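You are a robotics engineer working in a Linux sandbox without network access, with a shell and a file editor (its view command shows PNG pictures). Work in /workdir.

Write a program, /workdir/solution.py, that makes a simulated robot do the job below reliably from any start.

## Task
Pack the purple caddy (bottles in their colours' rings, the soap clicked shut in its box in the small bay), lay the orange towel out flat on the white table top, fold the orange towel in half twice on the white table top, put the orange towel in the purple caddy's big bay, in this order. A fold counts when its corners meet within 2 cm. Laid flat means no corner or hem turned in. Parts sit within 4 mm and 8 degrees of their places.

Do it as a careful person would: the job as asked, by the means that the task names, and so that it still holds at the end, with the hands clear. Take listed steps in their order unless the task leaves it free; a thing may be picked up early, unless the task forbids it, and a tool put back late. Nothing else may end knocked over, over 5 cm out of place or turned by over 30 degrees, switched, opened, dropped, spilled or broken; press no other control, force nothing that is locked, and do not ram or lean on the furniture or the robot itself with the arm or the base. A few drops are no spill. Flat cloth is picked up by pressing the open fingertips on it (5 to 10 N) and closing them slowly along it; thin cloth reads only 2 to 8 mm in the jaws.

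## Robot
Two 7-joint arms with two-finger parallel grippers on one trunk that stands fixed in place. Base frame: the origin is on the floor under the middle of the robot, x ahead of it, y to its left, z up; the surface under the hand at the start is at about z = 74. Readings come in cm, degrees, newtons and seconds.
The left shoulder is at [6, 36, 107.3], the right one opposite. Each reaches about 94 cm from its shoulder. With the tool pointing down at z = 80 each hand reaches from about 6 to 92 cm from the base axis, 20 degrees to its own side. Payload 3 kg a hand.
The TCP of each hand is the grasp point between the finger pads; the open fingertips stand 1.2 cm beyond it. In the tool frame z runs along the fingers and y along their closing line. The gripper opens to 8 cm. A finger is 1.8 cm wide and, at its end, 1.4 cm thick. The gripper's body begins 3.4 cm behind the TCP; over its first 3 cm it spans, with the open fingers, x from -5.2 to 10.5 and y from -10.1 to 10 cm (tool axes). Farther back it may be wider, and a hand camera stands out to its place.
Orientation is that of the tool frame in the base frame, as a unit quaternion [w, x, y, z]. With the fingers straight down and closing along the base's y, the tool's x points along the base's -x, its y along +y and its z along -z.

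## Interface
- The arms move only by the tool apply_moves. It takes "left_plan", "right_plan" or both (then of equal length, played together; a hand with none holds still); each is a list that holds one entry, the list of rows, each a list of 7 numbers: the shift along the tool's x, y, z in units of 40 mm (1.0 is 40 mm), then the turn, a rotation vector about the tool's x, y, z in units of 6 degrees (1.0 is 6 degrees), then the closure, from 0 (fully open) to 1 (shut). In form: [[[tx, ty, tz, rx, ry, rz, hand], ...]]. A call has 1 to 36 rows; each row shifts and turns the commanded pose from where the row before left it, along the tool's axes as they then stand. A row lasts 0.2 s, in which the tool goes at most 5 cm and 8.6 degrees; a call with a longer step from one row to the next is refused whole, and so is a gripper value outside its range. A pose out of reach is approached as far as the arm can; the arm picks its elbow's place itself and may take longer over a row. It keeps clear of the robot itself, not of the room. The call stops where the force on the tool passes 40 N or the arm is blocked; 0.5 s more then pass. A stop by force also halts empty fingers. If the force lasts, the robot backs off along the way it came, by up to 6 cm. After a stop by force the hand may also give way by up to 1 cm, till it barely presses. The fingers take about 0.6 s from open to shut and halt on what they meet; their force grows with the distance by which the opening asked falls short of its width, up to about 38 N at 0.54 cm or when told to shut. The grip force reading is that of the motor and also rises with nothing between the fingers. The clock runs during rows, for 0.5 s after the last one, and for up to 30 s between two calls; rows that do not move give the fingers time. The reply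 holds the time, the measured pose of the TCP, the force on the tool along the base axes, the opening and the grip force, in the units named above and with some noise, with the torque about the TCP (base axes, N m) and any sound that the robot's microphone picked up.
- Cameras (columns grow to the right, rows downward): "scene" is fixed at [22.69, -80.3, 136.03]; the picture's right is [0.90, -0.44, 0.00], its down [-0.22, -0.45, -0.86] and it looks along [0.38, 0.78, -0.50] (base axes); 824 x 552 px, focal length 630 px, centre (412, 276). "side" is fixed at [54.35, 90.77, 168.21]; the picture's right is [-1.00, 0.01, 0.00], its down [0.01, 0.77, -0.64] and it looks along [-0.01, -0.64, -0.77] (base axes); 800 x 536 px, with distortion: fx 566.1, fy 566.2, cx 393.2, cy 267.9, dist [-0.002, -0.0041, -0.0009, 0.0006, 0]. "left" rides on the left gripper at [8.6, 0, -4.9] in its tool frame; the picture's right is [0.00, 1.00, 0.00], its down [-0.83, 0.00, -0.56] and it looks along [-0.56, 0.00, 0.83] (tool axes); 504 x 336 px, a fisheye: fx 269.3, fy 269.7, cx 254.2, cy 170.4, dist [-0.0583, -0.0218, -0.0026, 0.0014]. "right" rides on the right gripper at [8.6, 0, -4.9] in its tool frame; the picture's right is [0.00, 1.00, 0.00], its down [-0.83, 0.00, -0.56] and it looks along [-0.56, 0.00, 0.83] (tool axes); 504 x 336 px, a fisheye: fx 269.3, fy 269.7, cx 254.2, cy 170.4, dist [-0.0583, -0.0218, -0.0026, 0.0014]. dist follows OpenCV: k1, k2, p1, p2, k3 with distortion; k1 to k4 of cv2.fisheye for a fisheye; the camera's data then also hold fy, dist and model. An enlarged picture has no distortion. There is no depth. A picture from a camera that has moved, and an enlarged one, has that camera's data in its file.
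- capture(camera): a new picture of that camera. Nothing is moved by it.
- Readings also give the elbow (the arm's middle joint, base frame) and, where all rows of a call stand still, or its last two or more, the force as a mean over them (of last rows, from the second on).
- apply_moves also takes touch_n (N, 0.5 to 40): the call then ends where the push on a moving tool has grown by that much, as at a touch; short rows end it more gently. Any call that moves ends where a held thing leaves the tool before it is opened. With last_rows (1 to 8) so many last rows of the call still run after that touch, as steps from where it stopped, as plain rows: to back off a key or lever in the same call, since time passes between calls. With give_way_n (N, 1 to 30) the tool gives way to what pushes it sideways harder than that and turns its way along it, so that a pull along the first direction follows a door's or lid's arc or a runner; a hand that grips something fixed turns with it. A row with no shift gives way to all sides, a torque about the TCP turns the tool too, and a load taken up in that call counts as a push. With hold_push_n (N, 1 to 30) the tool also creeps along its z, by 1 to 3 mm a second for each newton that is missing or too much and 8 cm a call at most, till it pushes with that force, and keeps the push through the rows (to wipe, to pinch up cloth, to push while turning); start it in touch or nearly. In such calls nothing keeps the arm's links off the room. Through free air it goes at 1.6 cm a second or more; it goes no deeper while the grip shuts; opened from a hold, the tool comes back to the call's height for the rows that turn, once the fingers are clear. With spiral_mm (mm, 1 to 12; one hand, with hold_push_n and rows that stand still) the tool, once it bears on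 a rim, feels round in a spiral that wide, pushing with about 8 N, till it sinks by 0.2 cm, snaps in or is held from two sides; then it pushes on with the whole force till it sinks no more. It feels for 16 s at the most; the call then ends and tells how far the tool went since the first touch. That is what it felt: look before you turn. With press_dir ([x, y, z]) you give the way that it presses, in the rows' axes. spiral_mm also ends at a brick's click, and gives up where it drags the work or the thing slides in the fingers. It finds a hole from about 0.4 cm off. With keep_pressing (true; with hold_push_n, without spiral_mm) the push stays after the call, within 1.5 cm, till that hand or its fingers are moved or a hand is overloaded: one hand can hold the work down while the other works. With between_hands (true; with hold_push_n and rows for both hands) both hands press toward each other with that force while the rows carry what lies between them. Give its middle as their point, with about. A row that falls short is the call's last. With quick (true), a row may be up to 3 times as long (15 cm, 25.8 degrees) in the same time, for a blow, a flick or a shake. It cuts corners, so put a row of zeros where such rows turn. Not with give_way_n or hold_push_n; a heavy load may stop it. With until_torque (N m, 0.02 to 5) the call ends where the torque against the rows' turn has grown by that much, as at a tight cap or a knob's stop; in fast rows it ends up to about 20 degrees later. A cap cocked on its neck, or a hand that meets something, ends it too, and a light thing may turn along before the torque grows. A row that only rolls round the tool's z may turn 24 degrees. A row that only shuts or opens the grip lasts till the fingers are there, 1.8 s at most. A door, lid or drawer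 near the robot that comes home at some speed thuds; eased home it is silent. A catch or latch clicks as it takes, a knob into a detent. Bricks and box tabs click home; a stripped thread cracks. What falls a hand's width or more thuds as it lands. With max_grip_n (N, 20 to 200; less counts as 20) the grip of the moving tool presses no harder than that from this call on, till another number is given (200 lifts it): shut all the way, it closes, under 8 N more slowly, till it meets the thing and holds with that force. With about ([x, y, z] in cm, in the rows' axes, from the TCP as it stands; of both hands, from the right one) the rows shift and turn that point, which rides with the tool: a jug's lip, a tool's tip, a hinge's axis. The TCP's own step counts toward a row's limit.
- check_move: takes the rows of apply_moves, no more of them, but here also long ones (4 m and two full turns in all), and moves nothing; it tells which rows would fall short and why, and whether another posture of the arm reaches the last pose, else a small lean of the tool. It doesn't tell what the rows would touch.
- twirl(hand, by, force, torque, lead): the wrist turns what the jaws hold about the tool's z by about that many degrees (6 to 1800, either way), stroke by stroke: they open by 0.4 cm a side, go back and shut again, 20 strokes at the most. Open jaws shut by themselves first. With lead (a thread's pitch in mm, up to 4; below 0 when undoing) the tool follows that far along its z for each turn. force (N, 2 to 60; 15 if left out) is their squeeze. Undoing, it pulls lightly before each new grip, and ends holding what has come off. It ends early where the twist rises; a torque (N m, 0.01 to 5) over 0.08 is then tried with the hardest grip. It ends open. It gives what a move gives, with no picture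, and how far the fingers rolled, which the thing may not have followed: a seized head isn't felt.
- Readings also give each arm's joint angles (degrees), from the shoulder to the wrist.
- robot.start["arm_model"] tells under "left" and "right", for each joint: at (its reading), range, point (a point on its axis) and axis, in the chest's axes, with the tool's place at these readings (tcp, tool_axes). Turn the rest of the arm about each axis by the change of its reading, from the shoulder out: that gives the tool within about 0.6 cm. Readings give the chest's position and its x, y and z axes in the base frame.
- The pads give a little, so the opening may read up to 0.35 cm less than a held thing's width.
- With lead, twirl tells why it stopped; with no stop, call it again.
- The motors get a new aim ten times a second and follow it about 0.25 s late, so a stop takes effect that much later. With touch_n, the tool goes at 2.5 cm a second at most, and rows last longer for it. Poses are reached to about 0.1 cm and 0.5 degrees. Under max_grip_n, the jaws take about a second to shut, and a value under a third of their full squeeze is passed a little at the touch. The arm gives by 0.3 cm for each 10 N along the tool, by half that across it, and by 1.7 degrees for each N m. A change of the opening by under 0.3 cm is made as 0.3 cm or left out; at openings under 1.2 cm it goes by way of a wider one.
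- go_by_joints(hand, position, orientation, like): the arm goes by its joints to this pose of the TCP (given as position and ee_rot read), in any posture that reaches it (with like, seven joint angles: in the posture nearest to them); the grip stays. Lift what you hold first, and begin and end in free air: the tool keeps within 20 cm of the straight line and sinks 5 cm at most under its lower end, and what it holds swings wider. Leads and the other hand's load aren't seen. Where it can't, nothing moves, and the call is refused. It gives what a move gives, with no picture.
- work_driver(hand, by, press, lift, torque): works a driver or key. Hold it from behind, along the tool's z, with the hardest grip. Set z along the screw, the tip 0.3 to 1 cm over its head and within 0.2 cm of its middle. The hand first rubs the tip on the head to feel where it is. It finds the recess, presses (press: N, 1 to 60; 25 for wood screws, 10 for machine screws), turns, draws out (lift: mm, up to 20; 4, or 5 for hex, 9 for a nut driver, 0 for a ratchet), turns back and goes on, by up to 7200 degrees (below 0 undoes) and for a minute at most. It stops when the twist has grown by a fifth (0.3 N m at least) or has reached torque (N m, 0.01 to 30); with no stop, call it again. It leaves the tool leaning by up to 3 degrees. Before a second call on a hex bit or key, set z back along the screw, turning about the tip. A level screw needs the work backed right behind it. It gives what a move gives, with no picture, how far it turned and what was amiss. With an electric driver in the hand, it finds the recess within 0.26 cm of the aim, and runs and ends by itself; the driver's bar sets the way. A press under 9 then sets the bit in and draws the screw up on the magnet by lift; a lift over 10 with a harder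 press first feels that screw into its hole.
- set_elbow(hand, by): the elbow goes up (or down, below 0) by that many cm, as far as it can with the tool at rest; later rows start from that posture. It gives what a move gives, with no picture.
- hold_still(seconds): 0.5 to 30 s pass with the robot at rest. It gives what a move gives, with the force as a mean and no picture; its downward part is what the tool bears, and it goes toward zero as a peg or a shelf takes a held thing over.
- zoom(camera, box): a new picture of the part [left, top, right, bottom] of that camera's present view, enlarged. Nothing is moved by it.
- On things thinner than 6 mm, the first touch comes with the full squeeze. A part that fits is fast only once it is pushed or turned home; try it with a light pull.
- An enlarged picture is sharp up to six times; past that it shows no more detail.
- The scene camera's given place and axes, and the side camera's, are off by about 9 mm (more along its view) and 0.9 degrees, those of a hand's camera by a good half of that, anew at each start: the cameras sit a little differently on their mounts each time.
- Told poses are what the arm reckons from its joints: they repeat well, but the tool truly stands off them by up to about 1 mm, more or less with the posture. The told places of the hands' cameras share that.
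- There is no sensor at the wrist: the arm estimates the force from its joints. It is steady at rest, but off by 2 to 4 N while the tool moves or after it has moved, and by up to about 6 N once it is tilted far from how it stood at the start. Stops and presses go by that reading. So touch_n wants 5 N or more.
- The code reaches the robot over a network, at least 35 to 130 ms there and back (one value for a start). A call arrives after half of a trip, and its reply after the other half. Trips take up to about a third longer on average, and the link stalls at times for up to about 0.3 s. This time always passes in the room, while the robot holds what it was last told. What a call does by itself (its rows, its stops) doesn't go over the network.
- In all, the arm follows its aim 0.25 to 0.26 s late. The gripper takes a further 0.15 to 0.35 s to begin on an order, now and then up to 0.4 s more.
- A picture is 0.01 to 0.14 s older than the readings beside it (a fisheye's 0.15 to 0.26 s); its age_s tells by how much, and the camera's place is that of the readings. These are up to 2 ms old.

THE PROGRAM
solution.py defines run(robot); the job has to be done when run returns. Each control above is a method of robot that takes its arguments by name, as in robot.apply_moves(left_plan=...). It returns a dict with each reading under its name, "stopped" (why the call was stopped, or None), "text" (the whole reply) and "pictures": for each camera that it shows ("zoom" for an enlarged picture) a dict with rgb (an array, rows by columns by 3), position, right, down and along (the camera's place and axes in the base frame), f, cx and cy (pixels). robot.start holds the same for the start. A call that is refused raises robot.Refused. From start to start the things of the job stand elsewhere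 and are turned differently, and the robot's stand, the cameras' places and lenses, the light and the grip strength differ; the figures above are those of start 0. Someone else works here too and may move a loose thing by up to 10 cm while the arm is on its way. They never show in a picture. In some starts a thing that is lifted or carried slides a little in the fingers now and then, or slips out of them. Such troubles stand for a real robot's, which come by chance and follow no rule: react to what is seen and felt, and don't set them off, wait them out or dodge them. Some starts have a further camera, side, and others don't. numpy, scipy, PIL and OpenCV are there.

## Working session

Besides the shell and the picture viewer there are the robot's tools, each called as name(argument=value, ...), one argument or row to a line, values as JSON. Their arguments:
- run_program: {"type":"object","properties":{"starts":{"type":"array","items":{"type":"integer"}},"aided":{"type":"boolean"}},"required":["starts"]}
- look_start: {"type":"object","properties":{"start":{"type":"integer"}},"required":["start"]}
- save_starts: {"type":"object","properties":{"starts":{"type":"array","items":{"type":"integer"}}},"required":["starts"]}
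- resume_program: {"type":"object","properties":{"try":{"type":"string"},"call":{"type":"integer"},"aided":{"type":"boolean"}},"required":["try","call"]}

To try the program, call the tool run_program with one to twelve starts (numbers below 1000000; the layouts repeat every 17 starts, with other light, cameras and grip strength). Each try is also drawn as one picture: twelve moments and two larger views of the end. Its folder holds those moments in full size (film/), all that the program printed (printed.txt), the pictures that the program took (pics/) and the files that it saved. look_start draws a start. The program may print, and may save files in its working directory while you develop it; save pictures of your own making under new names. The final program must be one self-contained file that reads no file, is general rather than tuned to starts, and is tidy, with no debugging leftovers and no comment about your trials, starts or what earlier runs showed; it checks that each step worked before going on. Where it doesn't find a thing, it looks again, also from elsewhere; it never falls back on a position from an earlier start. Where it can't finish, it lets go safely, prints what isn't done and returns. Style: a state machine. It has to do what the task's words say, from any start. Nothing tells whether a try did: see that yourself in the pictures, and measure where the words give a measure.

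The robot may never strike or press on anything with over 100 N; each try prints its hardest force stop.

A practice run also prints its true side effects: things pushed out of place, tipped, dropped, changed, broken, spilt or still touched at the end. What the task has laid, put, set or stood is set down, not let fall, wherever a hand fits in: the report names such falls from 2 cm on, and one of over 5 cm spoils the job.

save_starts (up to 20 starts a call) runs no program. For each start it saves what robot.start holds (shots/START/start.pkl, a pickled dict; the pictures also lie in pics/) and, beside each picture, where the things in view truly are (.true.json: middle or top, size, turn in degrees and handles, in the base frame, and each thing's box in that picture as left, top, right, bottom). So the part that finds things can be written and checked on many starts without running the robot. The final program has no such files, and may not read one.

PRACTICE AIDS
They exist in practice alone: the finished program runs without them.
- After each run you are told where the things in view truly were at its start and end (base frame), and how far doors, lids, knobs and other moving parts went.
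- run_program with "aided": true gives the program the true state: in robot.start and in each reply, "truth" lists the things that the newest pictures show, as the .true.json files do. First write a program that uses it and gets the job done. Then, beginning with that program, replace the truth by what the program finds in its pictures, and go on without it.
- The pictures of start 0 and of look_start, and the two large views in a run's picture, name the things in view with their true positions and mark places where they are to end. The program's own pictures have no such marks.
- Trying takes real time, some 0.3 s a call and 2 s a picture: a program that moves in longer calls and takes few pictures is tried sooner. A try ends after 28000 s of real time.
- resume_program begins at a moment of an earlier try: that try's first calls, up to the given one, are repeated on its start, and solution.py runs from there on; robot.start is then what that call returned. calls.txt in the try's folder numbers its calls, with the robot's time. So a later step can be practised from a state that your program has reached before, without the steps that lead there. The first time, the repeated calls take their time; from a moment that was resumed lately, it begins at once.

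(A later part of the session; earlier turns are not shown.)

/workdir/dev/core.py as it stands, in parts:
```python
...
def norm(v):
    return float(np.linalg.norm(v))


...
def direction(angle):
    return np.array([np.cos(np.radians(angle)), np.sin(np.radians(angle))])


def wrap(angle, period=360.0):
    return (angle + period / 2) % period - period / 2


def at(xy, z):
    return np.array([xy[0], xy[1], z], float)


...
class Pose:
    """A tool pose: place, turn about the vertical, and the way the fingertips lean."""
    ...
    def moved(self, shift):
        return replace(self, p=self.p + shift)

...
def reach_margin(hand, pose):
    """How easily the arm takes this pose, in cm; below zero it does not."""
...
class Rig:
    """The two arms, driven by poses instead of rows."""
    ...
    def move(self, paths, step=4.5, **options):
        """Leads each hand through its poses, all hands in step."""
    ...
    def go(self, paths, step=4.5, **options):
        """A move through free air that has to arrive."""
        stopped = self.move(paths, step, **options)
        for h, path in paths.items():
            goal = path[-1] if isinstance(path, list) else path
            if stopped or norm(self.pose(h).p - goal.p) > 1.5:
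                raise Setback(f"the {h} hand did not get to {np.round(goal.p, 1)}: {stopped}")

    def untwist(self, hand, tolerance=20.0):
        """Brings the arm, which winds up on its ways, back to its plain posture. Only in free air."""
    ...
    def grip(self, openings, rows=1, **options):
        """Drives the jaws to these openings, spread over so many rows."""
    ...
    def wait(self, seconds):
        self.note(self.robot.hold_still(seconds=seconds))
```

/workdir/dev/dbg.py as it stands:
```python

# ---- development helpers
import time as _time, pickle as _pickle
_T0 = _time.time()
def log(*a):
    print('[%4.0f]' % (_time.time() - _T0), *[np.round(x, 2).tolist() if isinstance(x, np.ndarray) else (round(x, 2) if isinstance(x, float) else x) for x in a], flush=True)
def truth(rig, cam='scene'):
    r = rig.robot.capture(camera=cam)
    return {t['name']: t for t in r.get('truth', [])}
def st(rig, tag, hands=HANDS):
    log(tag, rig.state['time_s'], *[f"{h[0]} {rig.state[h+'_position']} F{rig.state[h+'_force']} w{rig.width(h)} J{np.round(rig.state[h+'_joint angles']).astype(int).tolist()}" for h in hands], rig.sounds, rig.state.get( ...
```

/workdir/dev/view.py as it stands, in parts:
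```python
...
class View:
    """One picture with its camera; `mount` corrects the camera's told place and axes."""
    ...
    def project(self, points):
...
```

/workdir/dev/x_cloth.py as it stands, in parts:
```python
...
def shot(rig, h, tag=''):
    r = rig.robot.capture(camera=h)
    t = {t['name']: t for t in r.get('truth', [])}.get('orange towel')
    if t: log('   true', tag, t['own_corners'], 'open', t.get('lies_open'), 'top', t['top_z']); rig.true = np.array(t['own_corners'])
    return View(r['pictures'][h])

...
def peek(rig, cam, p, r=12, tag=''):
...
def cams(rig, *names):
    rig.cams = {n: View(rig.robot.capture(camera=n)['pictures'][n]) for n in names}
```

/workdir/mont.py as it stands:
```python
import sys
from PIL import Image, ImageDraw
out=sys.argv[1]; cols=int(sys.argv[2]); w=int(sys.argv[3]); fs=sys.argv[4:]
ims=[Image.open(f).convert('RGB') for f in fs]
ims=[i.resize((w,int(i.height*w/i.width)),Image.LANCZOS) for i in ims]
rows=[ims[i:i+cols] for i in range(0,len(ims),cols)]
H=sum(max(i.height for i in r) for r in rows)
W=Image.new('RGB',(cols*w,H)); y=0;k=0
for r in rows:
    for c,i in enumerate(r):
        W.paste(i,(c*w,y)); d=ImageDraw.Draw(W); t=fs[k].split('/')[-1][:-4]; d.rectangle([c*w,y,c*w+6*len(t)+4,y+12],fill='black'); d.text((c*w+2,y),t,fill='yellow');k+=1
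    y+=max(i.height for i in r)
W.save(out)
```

resume_program(
  try="019_start0",
  call=270,
  aided=true,
)

```text
start 0: the program ran to its end; ended at 541 s after 26 calls; force stops 0; side effects: none; picture: runs/021_start0/film.png
truly, at the start (base frame, cm): soap box middle [48.9, 44.8, 75.8], turned 101.0 degrees; soap bar middle [59.1, 49.7, 75.7], turned 12.0 degrees; shampoo bottle middle [39.5, 53.9, 79.5], turned -143.0 degrees; rinse bottle middle [40.2, 32.2, 79.5], turned 154.0 degrees; soap box lid middle [60.2, 36.6, 75.3], turned 179.0 degrees; orange towel middle [62.9, 10.8, 76.5], its own corners [[58.4, 23.5, 75.6], [63.6, 11.7, 74.3], [70.8, -1.9, 74.3], [59.1, 18.1, 79.2]], 24% lying open; white table top top [68.5, 12.5, 74.0], turned -90.0 degrees; purple caddy's big bay top [61.4, -20.0, 74.5], turned -90.0 degrees; bath caddy middle [58.0, -20.0, 76.9], turned -90.0 degrees
truly, at the end (base frame, cm): soap box middle [41.4, -14.2, 76.3], turned 88.0 degrees; shampoo bottle middle [41.6, -22.3, 80.0], turned 125.0 degrees; rinse bottle middle [41.1, -28.5, 80.0], turned -29.0 degrees; soap box lid middle [41.5, -14.3, 79.0], turned 88.0 degrees; orange towel middle [61.3, -20.1, 76.5], its own corners [[51.3, -16.5, 74.8], [51.4, -13.5, 75.1], [50.3, -14.0, 76.2], [52.1, -14.0, 76.7]], 23% lying open; white table top top [68.5, 12.5, 74.0], turned -90.0 degrees; purple caddy's big bay top [61.3, -21.1, 74.5], turned -92.0 degrees; bath caddy middle [57.9, -21.0, 76.9], turned -92.0 degrees
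[  17] down 509.8 r [54.64, 15.79, 76.85] F[-1.6, 0.7, 4.4] w7.95 J[40, 53, 8, 85, -10, 43, -38]  stopped in row 13 (right hand): the force on the tool changed by as much as was asked; the
[  19] sunk 510.6 r [54.67, 15.78, 76.72] F[-1.4, 0.3, 8.2] w7.95 J[40, 53, 8, 85, -10, 43, -38]  None
[  47] pinched 520.0 r [54.71, 15.79, 76.93] F[0.0, 1.0, 10.3] w1.85 J[40, 53, 9, 85, -10, 43, -38]  None
[  48]    true pinched [[48.5, 6.3, 74.3], [47.9, 6.6, 74.8], [48.1, 5.0, 75.8], [49.5, 6.3, 76.1]] open 0.21 top 79.0
[  50]    true pinched [[48.5, 6.3, 74.3], [47.9, 6.6, 74.8], [48.1, 5.0, 75.8], [49.5, 6.3, 76.1]] open 0.21 top 79.0
[  62] up 523.8 r [54.57, 15.69, 92.31] F[0.5, 1.1, -0.1] w1.7 J[38, 38, 11, 86, -8, 57, -38]  None
[  64]    true up [[52.1, 6.5, 84.1], [51.0, 7.1, 85.3], [51.1, 5.5, 86.1], [50.7, 6.3, 88.8]] open 0.16 top 94.4
[  81] over 528.4 r [59.95, -21.07, 93.63] F[0.5, 4.0, -1.3] w1.6 J[23, 12, -8, 124, 3, 44, 13]  None
[  82]    true over [[50.8, -18.8, 84.6], [51.0, -18.0, 86.5], [49.8, -18.3, 87.5], [51.1, -17.2, 89.6]] open 0.16 top 95.7
[  83]    true  [[51.2, -19.3, 84.3], [51.3, -18.4, 86.1], [50.1, -18.6, 87.1], [51.2, -17.2, 89.5]] open 0.16 top 95.7
[  98] down 532.6 r [62.17, -21.01, 78.21] F[-1.5, -0.3, 20.3] w1.6 J[22, 34, -7, 119, 8, 28, 9]  None
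[ 100]    true down [[51.9, -18.5, 74.8], [52.1, -15.8, 75.6], [50.9, -16.2, 76.6], [52.6, -16.2, 77.5]] open 0.18 top 80.5
[ 101]    true  [[51.9, -18.5, 74.8], [52.1, -15.8, 75.6], [50.9, -16.2, 76.6], [52.6, -16.2, 77.5]] open 0.18 top 80.5
[ 114]    true open [[51.5, -16.6, 74.8], [51.6, -13.6, 75.0], [50.5, -14.1, 76.1], [52.3, -14.1, 76.7]] open 0.22 top 79.8
[ 120]    true away [[51.3, -16.5, 74.8], [51.4, -13.5, 75.1], [50.3, -14.0, 76.2], [52.1, -14.0, 76.7]] open 0.23 top 79.8
[ 122]    true  [[51.3, -16.5, 74.8], [51.4, -13.5, 75.1], [50.3, -14.0, 76.2], [52.1, -14.0, 76.7]] open 0.23 top 79.8
[ 123]    true end [[51.3, -16.5, 74.8], [51.4, -13.5, 75.1], [50.3, -14.0, 76.2], [52.1, -14.0, 76.7]] open 0.23 top 79.8
```

```bash
cd /workdir; d=$(ls -d runs/* | tail -1); python mont.py /tmp/m.png 4 440 $(ls $d/pics/*.png | tail -11); tail -1 $d/calls.txt
```

```text
296 540.8 s zoom
```

View /tmp/m.png

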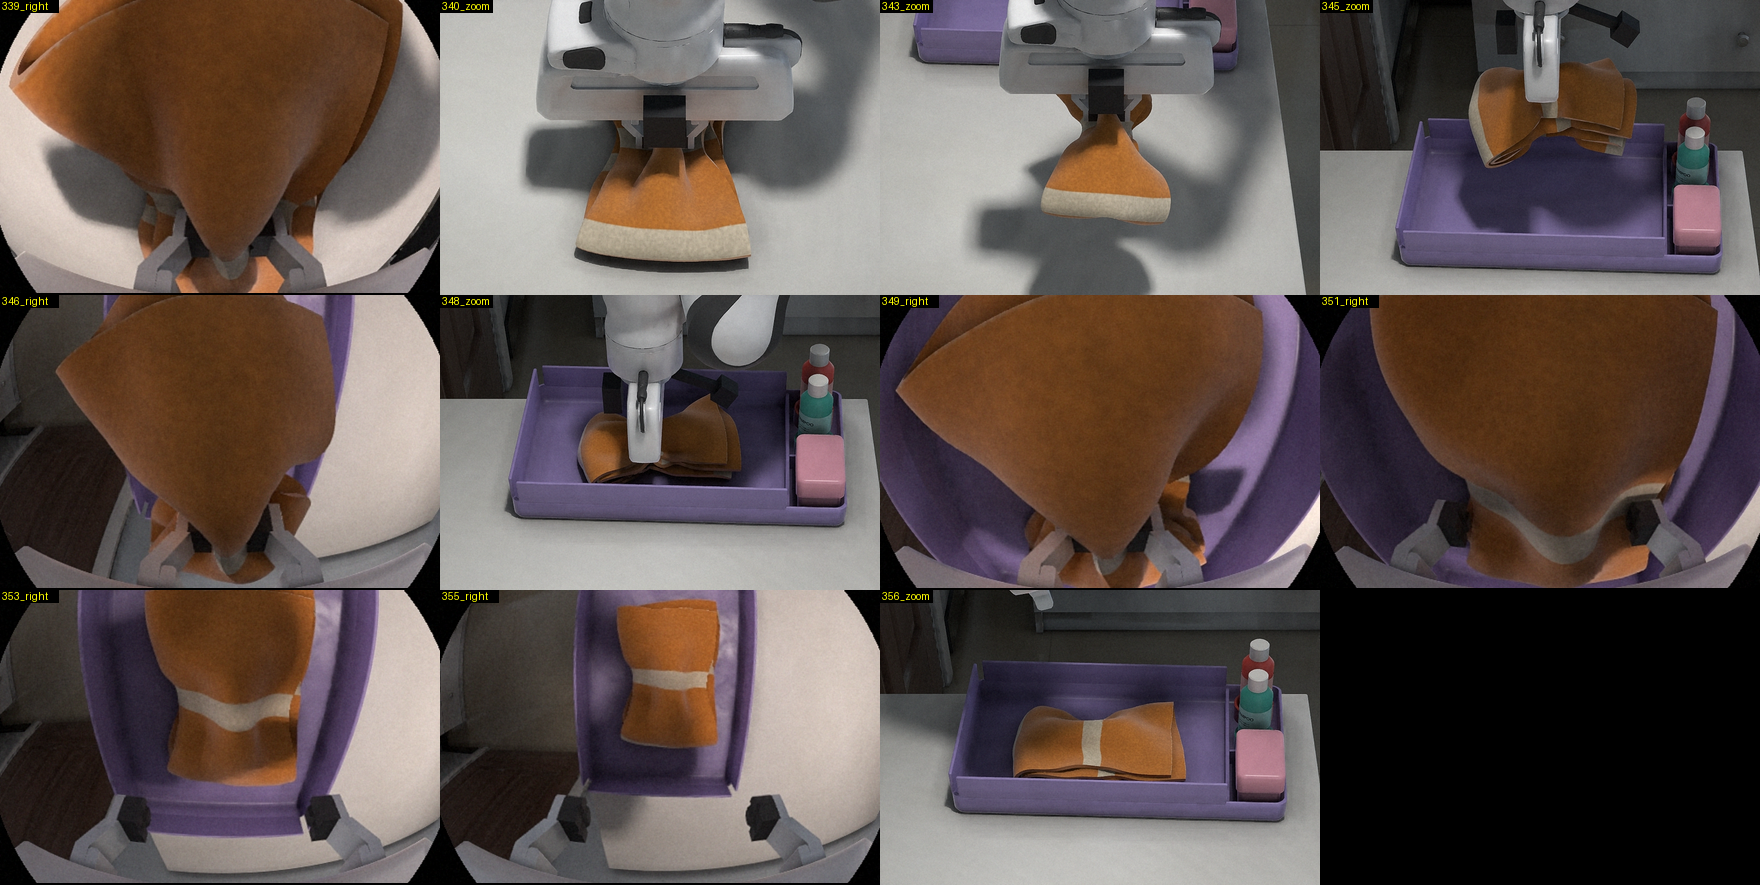

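```bash
cd /workdir; grep -n "" runs/021_start0/calls.txt | sed -n 270,297p | tr '\n' ';'; cat dev/core.py dev/view.py dev/dbg.py dev/x_cloth.py - > solution.py <<'EOF'

def run(robot):
    rig = Rig(robot); C = np.array([58., -21.])
    cams(rig, 'side')
    h = 'right'; rig.opening[h] = 0.
    st(rig, 'start', [h])
    rig.go({h: [Pose(np.array([C[0] + x, C[1] + y, z]), 0) for x, y, z in ((2, 3, 88), (2, 3, 85))]}, 1); shot(rig, h, '85')
    rig.go({h: [Pose(np.array([C[0] + x, C[1] + y, z]), 0) for x, y, z in ((2.5, 1.5, 83), (3.5, -1, 80.5))]}, 1); shot(rig, h, '80.5')
    rig.move({h: [Pose(np.array([C[0] + x, C[1] + y, z]), 0) for x, y, z in ((4.5, -2.5, 78),)]}, 0.4, touch_n=6); st(rig, 'down', [h])
    peek(rig, 'side', [C[0] + 2, C[1], 78], 25, 'down'); shot(rig, h)
    rig.grip({h: 8.0}, 3)
    shot(rig, h, 'open')
    rig.go({h: [rig.aim[h].moved([0, 0, 12])]}, 1)
    shot(rig, h, 'away')
    rig.go({h: Pose(at(C + [8, 0], 100), 0, np.array([-15., 0]))}); shot(rig, h)
    peek(rig, 'side', [C[0] + 2, C[1], 78], 25, 'end')
EOF
```

```text
270:270 496.1 s zoom;271:271 496.2 s capture;272:272 496.3 s capture;273:273 499.3 s apply_moves;274:274 503.9 s apply_moves;275:275 505.2 s apply_moves;276:276 506.6 s apply_moves;277:277 509.8 s apply_moves;278:278 510.6 s apply_moves;279:279 520.0 s apply_moves;280:280 520.1 s capture;281:281 520.2 s zoom;282:282 523.8 s apply_moves;283:283 523.9 s zoom;284:284 528.4 s apply_moves;285:285 528.5 s zoom;286:286 528.6 s capture;287:287 532.6 s apply_moves;288:288 532.7 s zoom;289:289 532.9 s capture;290:290 536.1 s apply_moves;291:291 536.2 s capture;292:292 539.2 s apply_moves;293:293 539.4 s capture;294:294 540.6 s apply_moves;295:295 540.7 s capture;296:296 540.8 s zoom;
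```

resume_program(
  try="021_start0",
  call=286,
  aided=true,
)

```text
start 0: the program ran to its end; ended at 549 s after 15 calls; force stops 0; side effects: none; picture: runs/022_start0/film.png
truly, at the start (base frame, cm): soap box middle [48.9, 44.8, 75.8], turned 101.0 degrees; soap bar middle [59.1, 49.7, 75.7], turned 12.0 degrees; shampoo bottle middle [39.5, 53.9, 79.5], turned -143.0 degrees; rinse bottle middle [40.2, 32.2, 79.5], turned 154.0 degrees; soap box lid middle [60.2, 36.6, 75.3], turned 179.0 degrees; orange towel middle [62.9, 10.8, 76.5], its own corners [[58.4, 23.5, 75.6], [63.6, 11.7, 74.3], [70.8, -1.9, 74.3], [59.1, 18.1, 79.2]], 24% lying open; white table top top [68.5, 12.5, 74.0], turned -90.0 degrees; purple caddy's big bay top [61.4, -20.0, 74.5], turned -90.0 degrees; bath caddy middle [58.0, -20.0, 76.9], turned -90.0 degrees
truly, at the end (base frame, cm): soap box middle [41.5, -14.2, 76.3], turned 88.0 degrees; shampoo bottle middle [41.6, -22.3, 80.0], turned 125.0 degrees; rinse bottle middle [41.1, -28.5, 80.0], turned -29.0 degrees; soap box lid middle [41.5, -14.3, 79.0], turned 88.0 degrees; orange towel middle [61.9, -22.6, 76.4], its own corners [[50.9, -18.8, 74.8], [50.7, -19.3, 75.3], [49.8, -20.2, 75.7], [51.5, -19.4, 76.6]], 23% lying open; white table top top [68.5, 12.5, 74.0], turned -90.0 degrees; purple caddy's big bay top [61.3, -21.1, 74.5], turned -92.0 degrees; bath caddy middle [57.9, -21.0, 76.9], turned -92.0 degrees
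[  79] start 528.6 r [59.94, -21.08, 93.62] F[1.2, 3.9, -0.6] w1.6 J[23, 12, -8, 124, 3, 44, 13]  None
[  91]    true 85 [[51.3, -16.0, 75.6], [51.5, -15.2, 77.5], [50.3, -15.4, 78.4], [51.4, -14.0, 80.8]] open 0.16 top 87.0
[ 100]    true 80.5 [[51.4, -17.3, 74.8], [51.4, -17.8, 75.4], [50.5, -18.5, 75.7], [52.4, -18.0, 76.8]] open 0.18 top 82.6
[ 110] down 535.9 r [62.54, -23.46, 78.41] F[-1.0, 2.6, 8.1] w1.6 J[20, 33, -7, 120, 8, 28, 7]  None
[ 112]    true down [[51.8, -18.7, 74.8], [51.7, -19.1, 75.3], [50.7, -19.8, 76.1], [52.6, -19.3, 76.7]] open 0.19 top 80.6
[ 114]    true  [[51.9, -18.7, 74.8], [51.7, -19.1, 75.3], [50.7, -19.8, 76.1], [52.6, -19.3, 76.7]] open 0.19 top 80.6
[ 141]    true open [[50.9, -18.8, 74.8], [50.7, -19.3, 75.3], [49.8, -20.2, 75.7], [51.5, -19.4, 76.6]] open 0.23 top 79.6
[ 146]    true away [[50.9, -18.8, 74.8], [50.7, -19.3, 75.3], [49.8, -20.2, 75.7], [51.5, -19.4, 76.6]] open 0.23 top 79.6
[ 148]    true  [[50.9, -18.8, 74.8], [50.7, -19.3, 75.3], [49.8, -20.2, 75.7], [51.5, -19.4, 76.6]] open 0.23 top 79.6
[ 149]    true end [[50.9, -18.8, 74.8], [50.7, -19.3, 75.3], [49.8, -20.2, 75.7], [51.5, -19.4, 76.6]] open 0.23 top 79.6
```

```bash
cd /workdir; d=$(ls -d runs/* | tail -1); python mont.py /tmp/m.png 4 440 $(ls $d/pics/*.png | tail -8); tail -1 $d/calls.txt
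```

```text
301 549.1 s zoom
```

View /tmp/m.png

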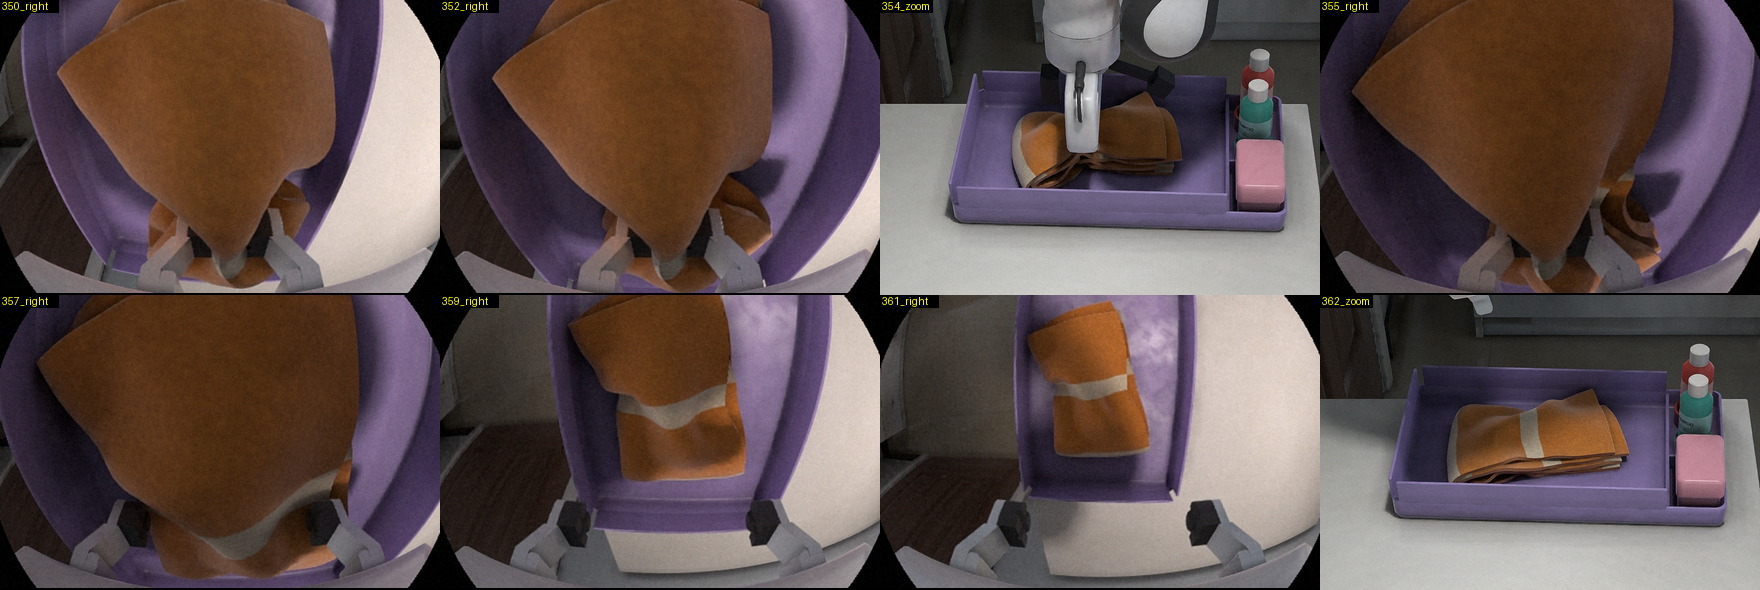

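```bash
cd /workdir
cat dev/core.py dev/view.py dev/dbg.py - > solution.py <<'EOF'

def run(robot):
    import pickle
    rig = Rig(robot); T = {t['name']: t for t in robot.start['truth']}
    C = np.array(T['bath caddy']['centre'][:2]); rec = []
    def snap(h, tag, p=None, r=7):
        v = robot.capture(camera=h); rec.append((h, tag, 'full', v['pictures'][h], v['truth']))
        if p is not None:
            v = View(v['pictures'][h]); c = v.project(np.array(p, float)); s = r * 270 / norm(np.array(p) - v.p)
            box = [int(max(0, c[0] - s)), int(max(0, c[1] - s)), int(min(504, c[0] + s)), int(min(336, c[1] + s))]
            z = robot.zoom(camera=h, box=box); rec.append((h, tag, 'zoom', z['pictures']['zoom'], z['truth']))
    def go(h, q):
        try:
            rig.go({h: q}); rig.untwist(h); rig.wait(0.5); return True
        except Setback as e:
            log(e); return False
    names = ['soap bar', 'soap box', 'soap box lid', 'rinse bottle', 'shampoo bottle']
    M = np.mean([T[n]['centre'][:2] for n in names], 0); M[1] = min(M[1], C[1] + 62); M[0] = max(M[0], 45)
    F = C + [-16.4, -2]
    go('right', Pose(at(F + [8, 0], 105), 0))
    for k, (yaw, z) in enumerate([(0, 104), (-90, 96), (-170, 104), (50, 96)]):
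        d = direction(yaw)
        if go('left', Pose(at(M + d * 2, z), yaw, -d * 18 * (yaw in (0, 50)))): snap('left', f'cal{k}')
    for n in names:
        p = np.array(T[n]['centre']); yaw = wrap(T[n]['yaw'] + 20, 180) - 20 if 'bottle' not in n else 0
        q = Pose(at(p - at(direction(yaw), 0) * 4, 90), yaw)
        if p[1] > C[1] + 68 or reach_margin('left', q) < 1: continue
        if go('left', q): snap('left', n, p)
    go('left', Pose(at(M, 104), 0))
    for k, (yaw, z, back) in enumerate([(0, 92, 0), (90, 100, 6), (170, 92, 2), (90, 86, 0), (-60, 100, 5), (0, 106, -8)]):
        d = direction(yaw)
        q = Pose(at(F - d * back + [max(0, 42 - F[0]), 0], z), yaw)
        if go('right', q): snap('right', f'cal{k}', at(F, 76), 12)
    pickle.dump((rec, T), open('rec.pkl', 'wb'))
EOF
```

```text
(no output)
```

run_program(
  starts=[0,3,10,18,21,41],
  aided=true,
)

```text
start 0: the program ran to its end; ended at 63 s after 50 calls; force stops 0; side effects: none; picture: runs/023_start0/film.png
truly, at the start (base frame, cm): soap box middle [48.9, 44.8, 75.8], turned 101.0 degrees; soap bar middle [59.1, 49.7, 75.7], turned 12.0 degrees; shampoo bottle middle [39.5, 53.9, 79.5], turned -143.0 degrees; rinse bottle middle [40.2, 32.2, 79.5], turned 154.0 degrees; soap box lid middle [60.2, 36.6, 75.3], turned 179.0 degrees; orange towel middle [62.9, 10.8, 76.5], its own corners [[58.4, 23.5, 75.6], [63.6, 11.7, 74.3], [70.8, -1.9, 74.3], [59.1, 18.1, 79.2]], 24% lying open; white table top top [68.5, 12.5, 74.0], turned -90.0 degrees; purple caddy's big bay top [61.4, -20.0, 74.5], turned -90.0 degrees; bath caddy middle [58.0, -20.0, 76.9], turned -90.0 degrees
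truly, at the end (base frame, cm): soap box middle [48.9, 44.8, 75.8], turned 101.0 degrees; soap bar middle [59.1, 49.7, 75.7], turned 12.0 degrees; shampoo bottle middle [39.5, 53.9, 79.5], turned -143.0 degrees; rinse bottle middle [40.2, 32.2, 79.5], turned 154.0 degrees; soap box lid middle [60.2, 36.6, 75.3], turned 179.0 degrees; orange towel middle [62.9, 10.8, 76.5], its own corners [[58.4, 23.5, 75.6], [63.6, 11.7, 74.3], [70.8, -1.9, 74.3], [59.1, 18.1, 79.2]], 24% lying open; white table top top [68.5, 12.5, 74.0], turned -90.0 degrees; purple caddy's big bay top [61.4, -20.0, 74.5], turned -90.0 degrees; bath caddy middle [58.0, -20.0, 76.9], turned -90.0 degrees; floor fan vanes middle [68.8, 81.9, 99.0], turned to 0.0 degrees (shut 0.0, open 180.0)
truly, parts that move: floor fan vanes turns from 0 (shut) to 180 (open) degrees: 0 at the start, 0 to 0 on the way, 0 at the end

start 3: the program ran to its end; ended at 61 s after 51 calls; force stops 0; side effects: none; picture: runs/023_start3/film.png
truly, at the start (base frame, cm): soap box middle [73.4, 23.1, 75.8], turned -35.0 degrees; soap bar middle [58.6, 8.7, 75.7], turned -72.0 degrees; shampoo bottle middle [54.7, 26.7, 79.5], turned -95.0 degrees; rinse bottle middle [56.0, 16.6, 79.5], turned 175.0 degrees; soap box lid middle [85.7, 10.8, 75.3], turned 31.0 degrees; orange towel middle [78.3, -13.0, 76.5], its own corners [[72.3, -1.7, 76.2], [79.3, -12.3, 74.3], [87.0, -24.9, 74.3], [73.7, -5.2, 78.3]], 23% lying open; purple caddy's big bay top [76.4, -45.0, 74.5], turned -90.0 degrees; bath caddy middle [73.0, -45.0, 76.9], turned -90.0 degrees
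truly, at the end (base frame, cm): soap box middle [73.4, 23.1, 75.8], turned -35.0 degrees; soap bar middle [58.6, 8.7, 75.7], turned -72.0 degrees; shampoo bottle middle [54.7, 26.7, 79.5], turned -95.0 degrees; rinse bottle middle [56.0, 16.6, 79.5], turned 175.0 degrees; soap box lid middle [85.7, 10.8, 75.3], turned 31.0 degrees; orange towel middle [78.3, -13.0, 76.5], its own corners [[72.3, -1.7, 76.2], [79.3, -12.3, 74.3], [87.0, -24.9, 74.3], [73.7, -5.2, 78.3]], 23% lying open; purple caddy's big bay top [76.4, -45.0, 74.5], turned -90.0 degrees; bath caddy middle [73.0, -45.0, 76.9], turned -90.0 degrees; floor fan vanes middle [83.8, 56.9, 99.0], turned to 0.0 degrees (shut 0.0, open 180.0)
truly, parts that move: floor fan vanes turns from 0 (shut) to 180 (open) degrees: 0 at the start, 0 to 0 on the way, 0 at the end

start 10: the program ran to its end; ended at 66 s after 58 calls; force stops 0; side effects: none; picture: runs/023_start10/film.png
truly, at the start (base frame, cm): soap box middle [36.3, 16.4, 75.8], turned 89.0 degrees; soap bar middle [48.9, 10.4, 75.7], turned -120.0 degrees; shampoo bottle middle [27.6, 19.6, 79.5], turned 165.0 degrees; rinse bottle middle [61.0, 9.2, 79.5], turned -73.0 degrees; soap box lid middle [33.1, 4.7, 75.3], turned -167.0 degrees; orange towel middle [50.8, -20.5, 76.6], its own corners [[43.9, -11.3, 74.8], [51.8, -19.5, 74.3], [60.9, -31.7, 74.3], [45.8, -13.0, 78.8]], 22% lying open; white table top top [58.5, -17.5, 74.0], turned -90.0 degrees; purple caddy's big bay top [51.4, -50.0, 74.5], turned -90.0 degrees; bath caddy middle [48.0, -50.0, 76.9], turned -90.0 degrees; floor fan vanes middle [58.8, 51.9, 99.0], turned to 0.0 degrees (shut 0.0, open 180.0)
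truly, at the end (base frame, cm): soap box middle [36.3, 16.4, 75.8], turned 89.0 degrees; soap bar middle [48.9, 10.4, 75.7], turned -120.0 degrees; shampoo bottle middle [27.6, 19.6, 79.5], turned 165.0 degrees; rinse bottle middle [61.0, 9.2, 79.5], turned -73.0 degrees; soap box lid middle [33.1, 4.7, 75.3], turned -167.0 degrees; orange towel middle [50.8, -20.5, 76.6], its own corners [[43.9, -11.3, 74.8], [51.8, -19.5, 74.3], [60.9, -31.7, 74.3], [45.8, -13.0, 78.8]], 22% lying open; white table top top [58.5, -17.5, 74.0], turned -90.0 degrees; purple caddy's big bay top [51.4, -50.0, 74.5], turned -90.0 degrees; bath caddy middle [48.0, -50.0, 76.9], turned -90.0 degrees; floor fan vanes middle [58.8, 51.9, 99.0], turned to 0.0 degrees (shut 0.0, open 180.0)
truly, parts that move: floor fan vanes turns from 0 (shut) to 180 (open) degrees: 0 at the start, 0 to 0 on the way, 0 at the end

start 18: the program ran to its end; ended at 68 s after 63 calls; force stops 0; side effects: none; picture: runs/023_start18/film.png
truly, at the start (base frame, cm): soap box middle [63.3, 25.2, 75.8], turned 122.0 degrees; soap bar middle [78.8, 27.1, 75.7], turned 25.0 degrees; shampoo bottle middle [42.2, 25.0, 79.5], turned 119.0 degrees; rinse bottle middle [53.7, 26.7, 79.5], turned -72.0 degrees; soap box lid middle [44.3, 13.5, 75.3], turned 47.0 degrees; orange towel middle [59.1, -8.5, 76.2], its own corners [[54.5, 3.9, 74.4], [60.7, -8.2, 74.3], [68.2, -21.4, 74.4], [54.5, -0.7, 77.3]], 26% lying open; white table top top [68.5, -7.5, 74.0], turned -90.0 degrees; purple caddy's big bay top [61.4, -40.0, 74.5], turned -90.0 degrees; bath caddy middle [58.0, -40.0, 76.9], turned -90.0 degrees; floor fan vanes middle [68.8, 61.9, 99.0], turned to 0.0 degrees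 (shut 0.0, open 180.0)
truly, at the end (base frame, cm): soap box middle [63.3, 25.2, 75.8], turned 122.0 degrees; soap bar middle [78.8, 27.1, 75.7], turned 25.0 degrees; shampoo bottle middle [42.2, 25.0, 79.5], turned 119.0 degrees; rinse bottle middle [53.7, 26.7, 79.5], turned -72.0 degrees; soap box lid middle [44.3, 13.5, 75.3], turned 47.0 degrees; orange towel middle [59.1, -8.5, 76.2], its own corners [[54.5, 3.9, 74.4], [60.7, -8.2, 74.3], [68.2, -21.4, 74.4], [54.5, -0.7, 77.3]], 26% lying open; white table top top [68.5, -7.5, 74.0], turned -90.0 degrees; purple caddy's big bay top [61.4, -40.0, 74.5], turned -90.0 degrees; bath caddy middle [58.0, -40.0, 76.9], turned -90.0 degrees; floor fan vanes middle [68.8, 61.9, 99.0], turned to 0.0 degrees (shut 0.0, open 180.0)
truly, parts that move: floor fan vanes turns from 0 (shut) to 180 (open) degrees: 0 at the start, 0 to 0 on the way, 0 at the end

start 21: the program ran to its end; ended at 59 s after 55 calls; force stops 0; side effects: none; picture: runs/023_start21/film.png
truly, at the start (base frame, cm): soap box middle [52.9, 30.5, 75.8], turned -3.0 degrees; soap bar middle [49.6, 18.1, 75.7], turned 48.0 degrees; shampoo bottle middle [42.7, 28.8, 79.5], turned -7.0 degrees; rinse bottle middle [40.2, 13.9, 79.5], turned -143.0 degrees; soap box lid middle [69.7, 23.2, 75.3], turned 7.0 degrees; orange towel middle [60.4, -3.1, 76.7], its own corners [[58.3, 9.2, 74.8], [62.1, -1.6, 74.3], [66.6, -15.4, 74.4], [55.4, -2.2, 74.3]], 22% lying open; white table top top [68.5, -7.5, 74.0], turned -90.0 degrees; purple caddy's big bay top [61.4, -40.0, 74.5], turned -90.0 degrees; bath caddy middle [58.0, -40.0, 76.9], turned -90.0 degrees; floor fan vanes middle [68.8, 61.9, 99.0], turned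 to 0.0 degrees (shut 0.0, open 180.0)
truly, at the end (base frame, cm): soap box middle [52.9, 30.5, 75.8], turned -3.0 degrees; soap bar middle [49.6, 18.1, 75.7], turned 48.0 degrees; shampoo bottle middle [42.7, 28.8, 79.5], turned -7.0 degrees; rinse bottle middle [40.2, 13.9, 79.5], turned -143.0 degrees; soap box lid middle [69.7, 23.2, 75.3], turned 7.0 degrees; orange towel middle [60.4, -3.1, 76.7], its own corners [[58.3, 9.2, 74.8], [62.1, -1.6, 74.3], [66.6, -15.4, 74.4], [55.4, -2.2, 74.3]], 22% lying open; white table top top [68.5, -7.5, 74.0], turned -90.0 degrees; purple caddy's big bay top [61.4, -40.0, 74.5], turned -90.0 degrees; bath caddy middle [58.0, -40.0, 76.9], turned -90.0 degrees; floor fan vanes middle [68.8, 61.9, 99.0], turned to 0.0 degrees (shut 0.0, open 180.0)
truly, parts that move: floor fan vanes turns from 0 (shut) to 180 (open) degrees: 0 at the start, 0 to 0 on the way, 0 at the end

start 41: the program ran to its end; ended at 66 s after 60 calls; force stops 0; side effects: none; picture: runs/023_start41/film.png
truly, at the start (base frame, cm): soap box middle [57.4, 41.7, 75.8], turned 176.0 degrees; soap bar middle [45.6, 30.6, 75.7], turned 112.0 degrees; shampoo bottle middle [78.8, 31.9, 79.5], turned 22.0 degrees; rinse bottle middle [48.1, 41.6, 79.5], turned -152.0 degrees; soap box lid middle [66.5, 29.2, 75.3], turned -180.0 degrees; orange towel middle [64.9, 7.5, 76.5], its own corners [[63.0, 19.5, 75.7], [66.1, 8.2, 74.4], [68.5, -7.4, 74.4], [56.9, 11.0, 74.9]], 23% lying open; white table top top [73.5, 7.5, 74.0], turned -90.0 degrees; purple caddy's big bay top [66.4, -25.0, 74.5], turned -90.0 degrees; bath caddy middle [63.0, -25.0, 76.9], turned -90.0 degrees; floor fan vanes middle [73.8, 76.8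, 99.0], turned to 0.0 degrees (shut 0.0, open 180.0)
truly, at the end (base frame, cm): soap box middle [57.4, 41.7, 75.8], turned 176.0 degrees; soap bar middle [45.6, 30.6, 75.7], turned 112.0 degrees; shampoo bottle middle [78.8, 31.9, 79.5], turned 22.0 degrees; rinse bottle middle [48.1, 41.6, 79.5], turned -152.0 degrees; soap box lid middle [66.5, 29.2, 75.3], turned -180.0 degrees; orange towel middle [64.9, 7.5, 76.5], its own corners [[63.0, 19.5, 75.7], [66.1, 8.2, 74.4], [68.5, -7.4, 74.4], [56.9, 11.0, 74.9]], 23% lying open; white table top top [73.5, 7.5, 74.0], turned -90.0 degrees; purple caddy's big bay top [66.4, -25.0, 74.5], turned -90.0 degrees; bath caddy middle [63.0, -25.0, 76.9], turned -90.0 degrees; floor fan vanes middle [73.8, 76.8, 99.0], turned to 0.0 degrees (shut 0.0, open 180.0)
truly, parts that move: floor fan vanes turns from 0 (shut) to 180 (open) degrees: 0 at the start, 0 to 0 on the way, 0 at the end
```

```bash
cd /workdir; python mont.py /tmp/m.png 5 380 $(ls runs/023_start0/pics/*.png | grep -v "/000_" | tail -25)
```

```text
(no output)
```

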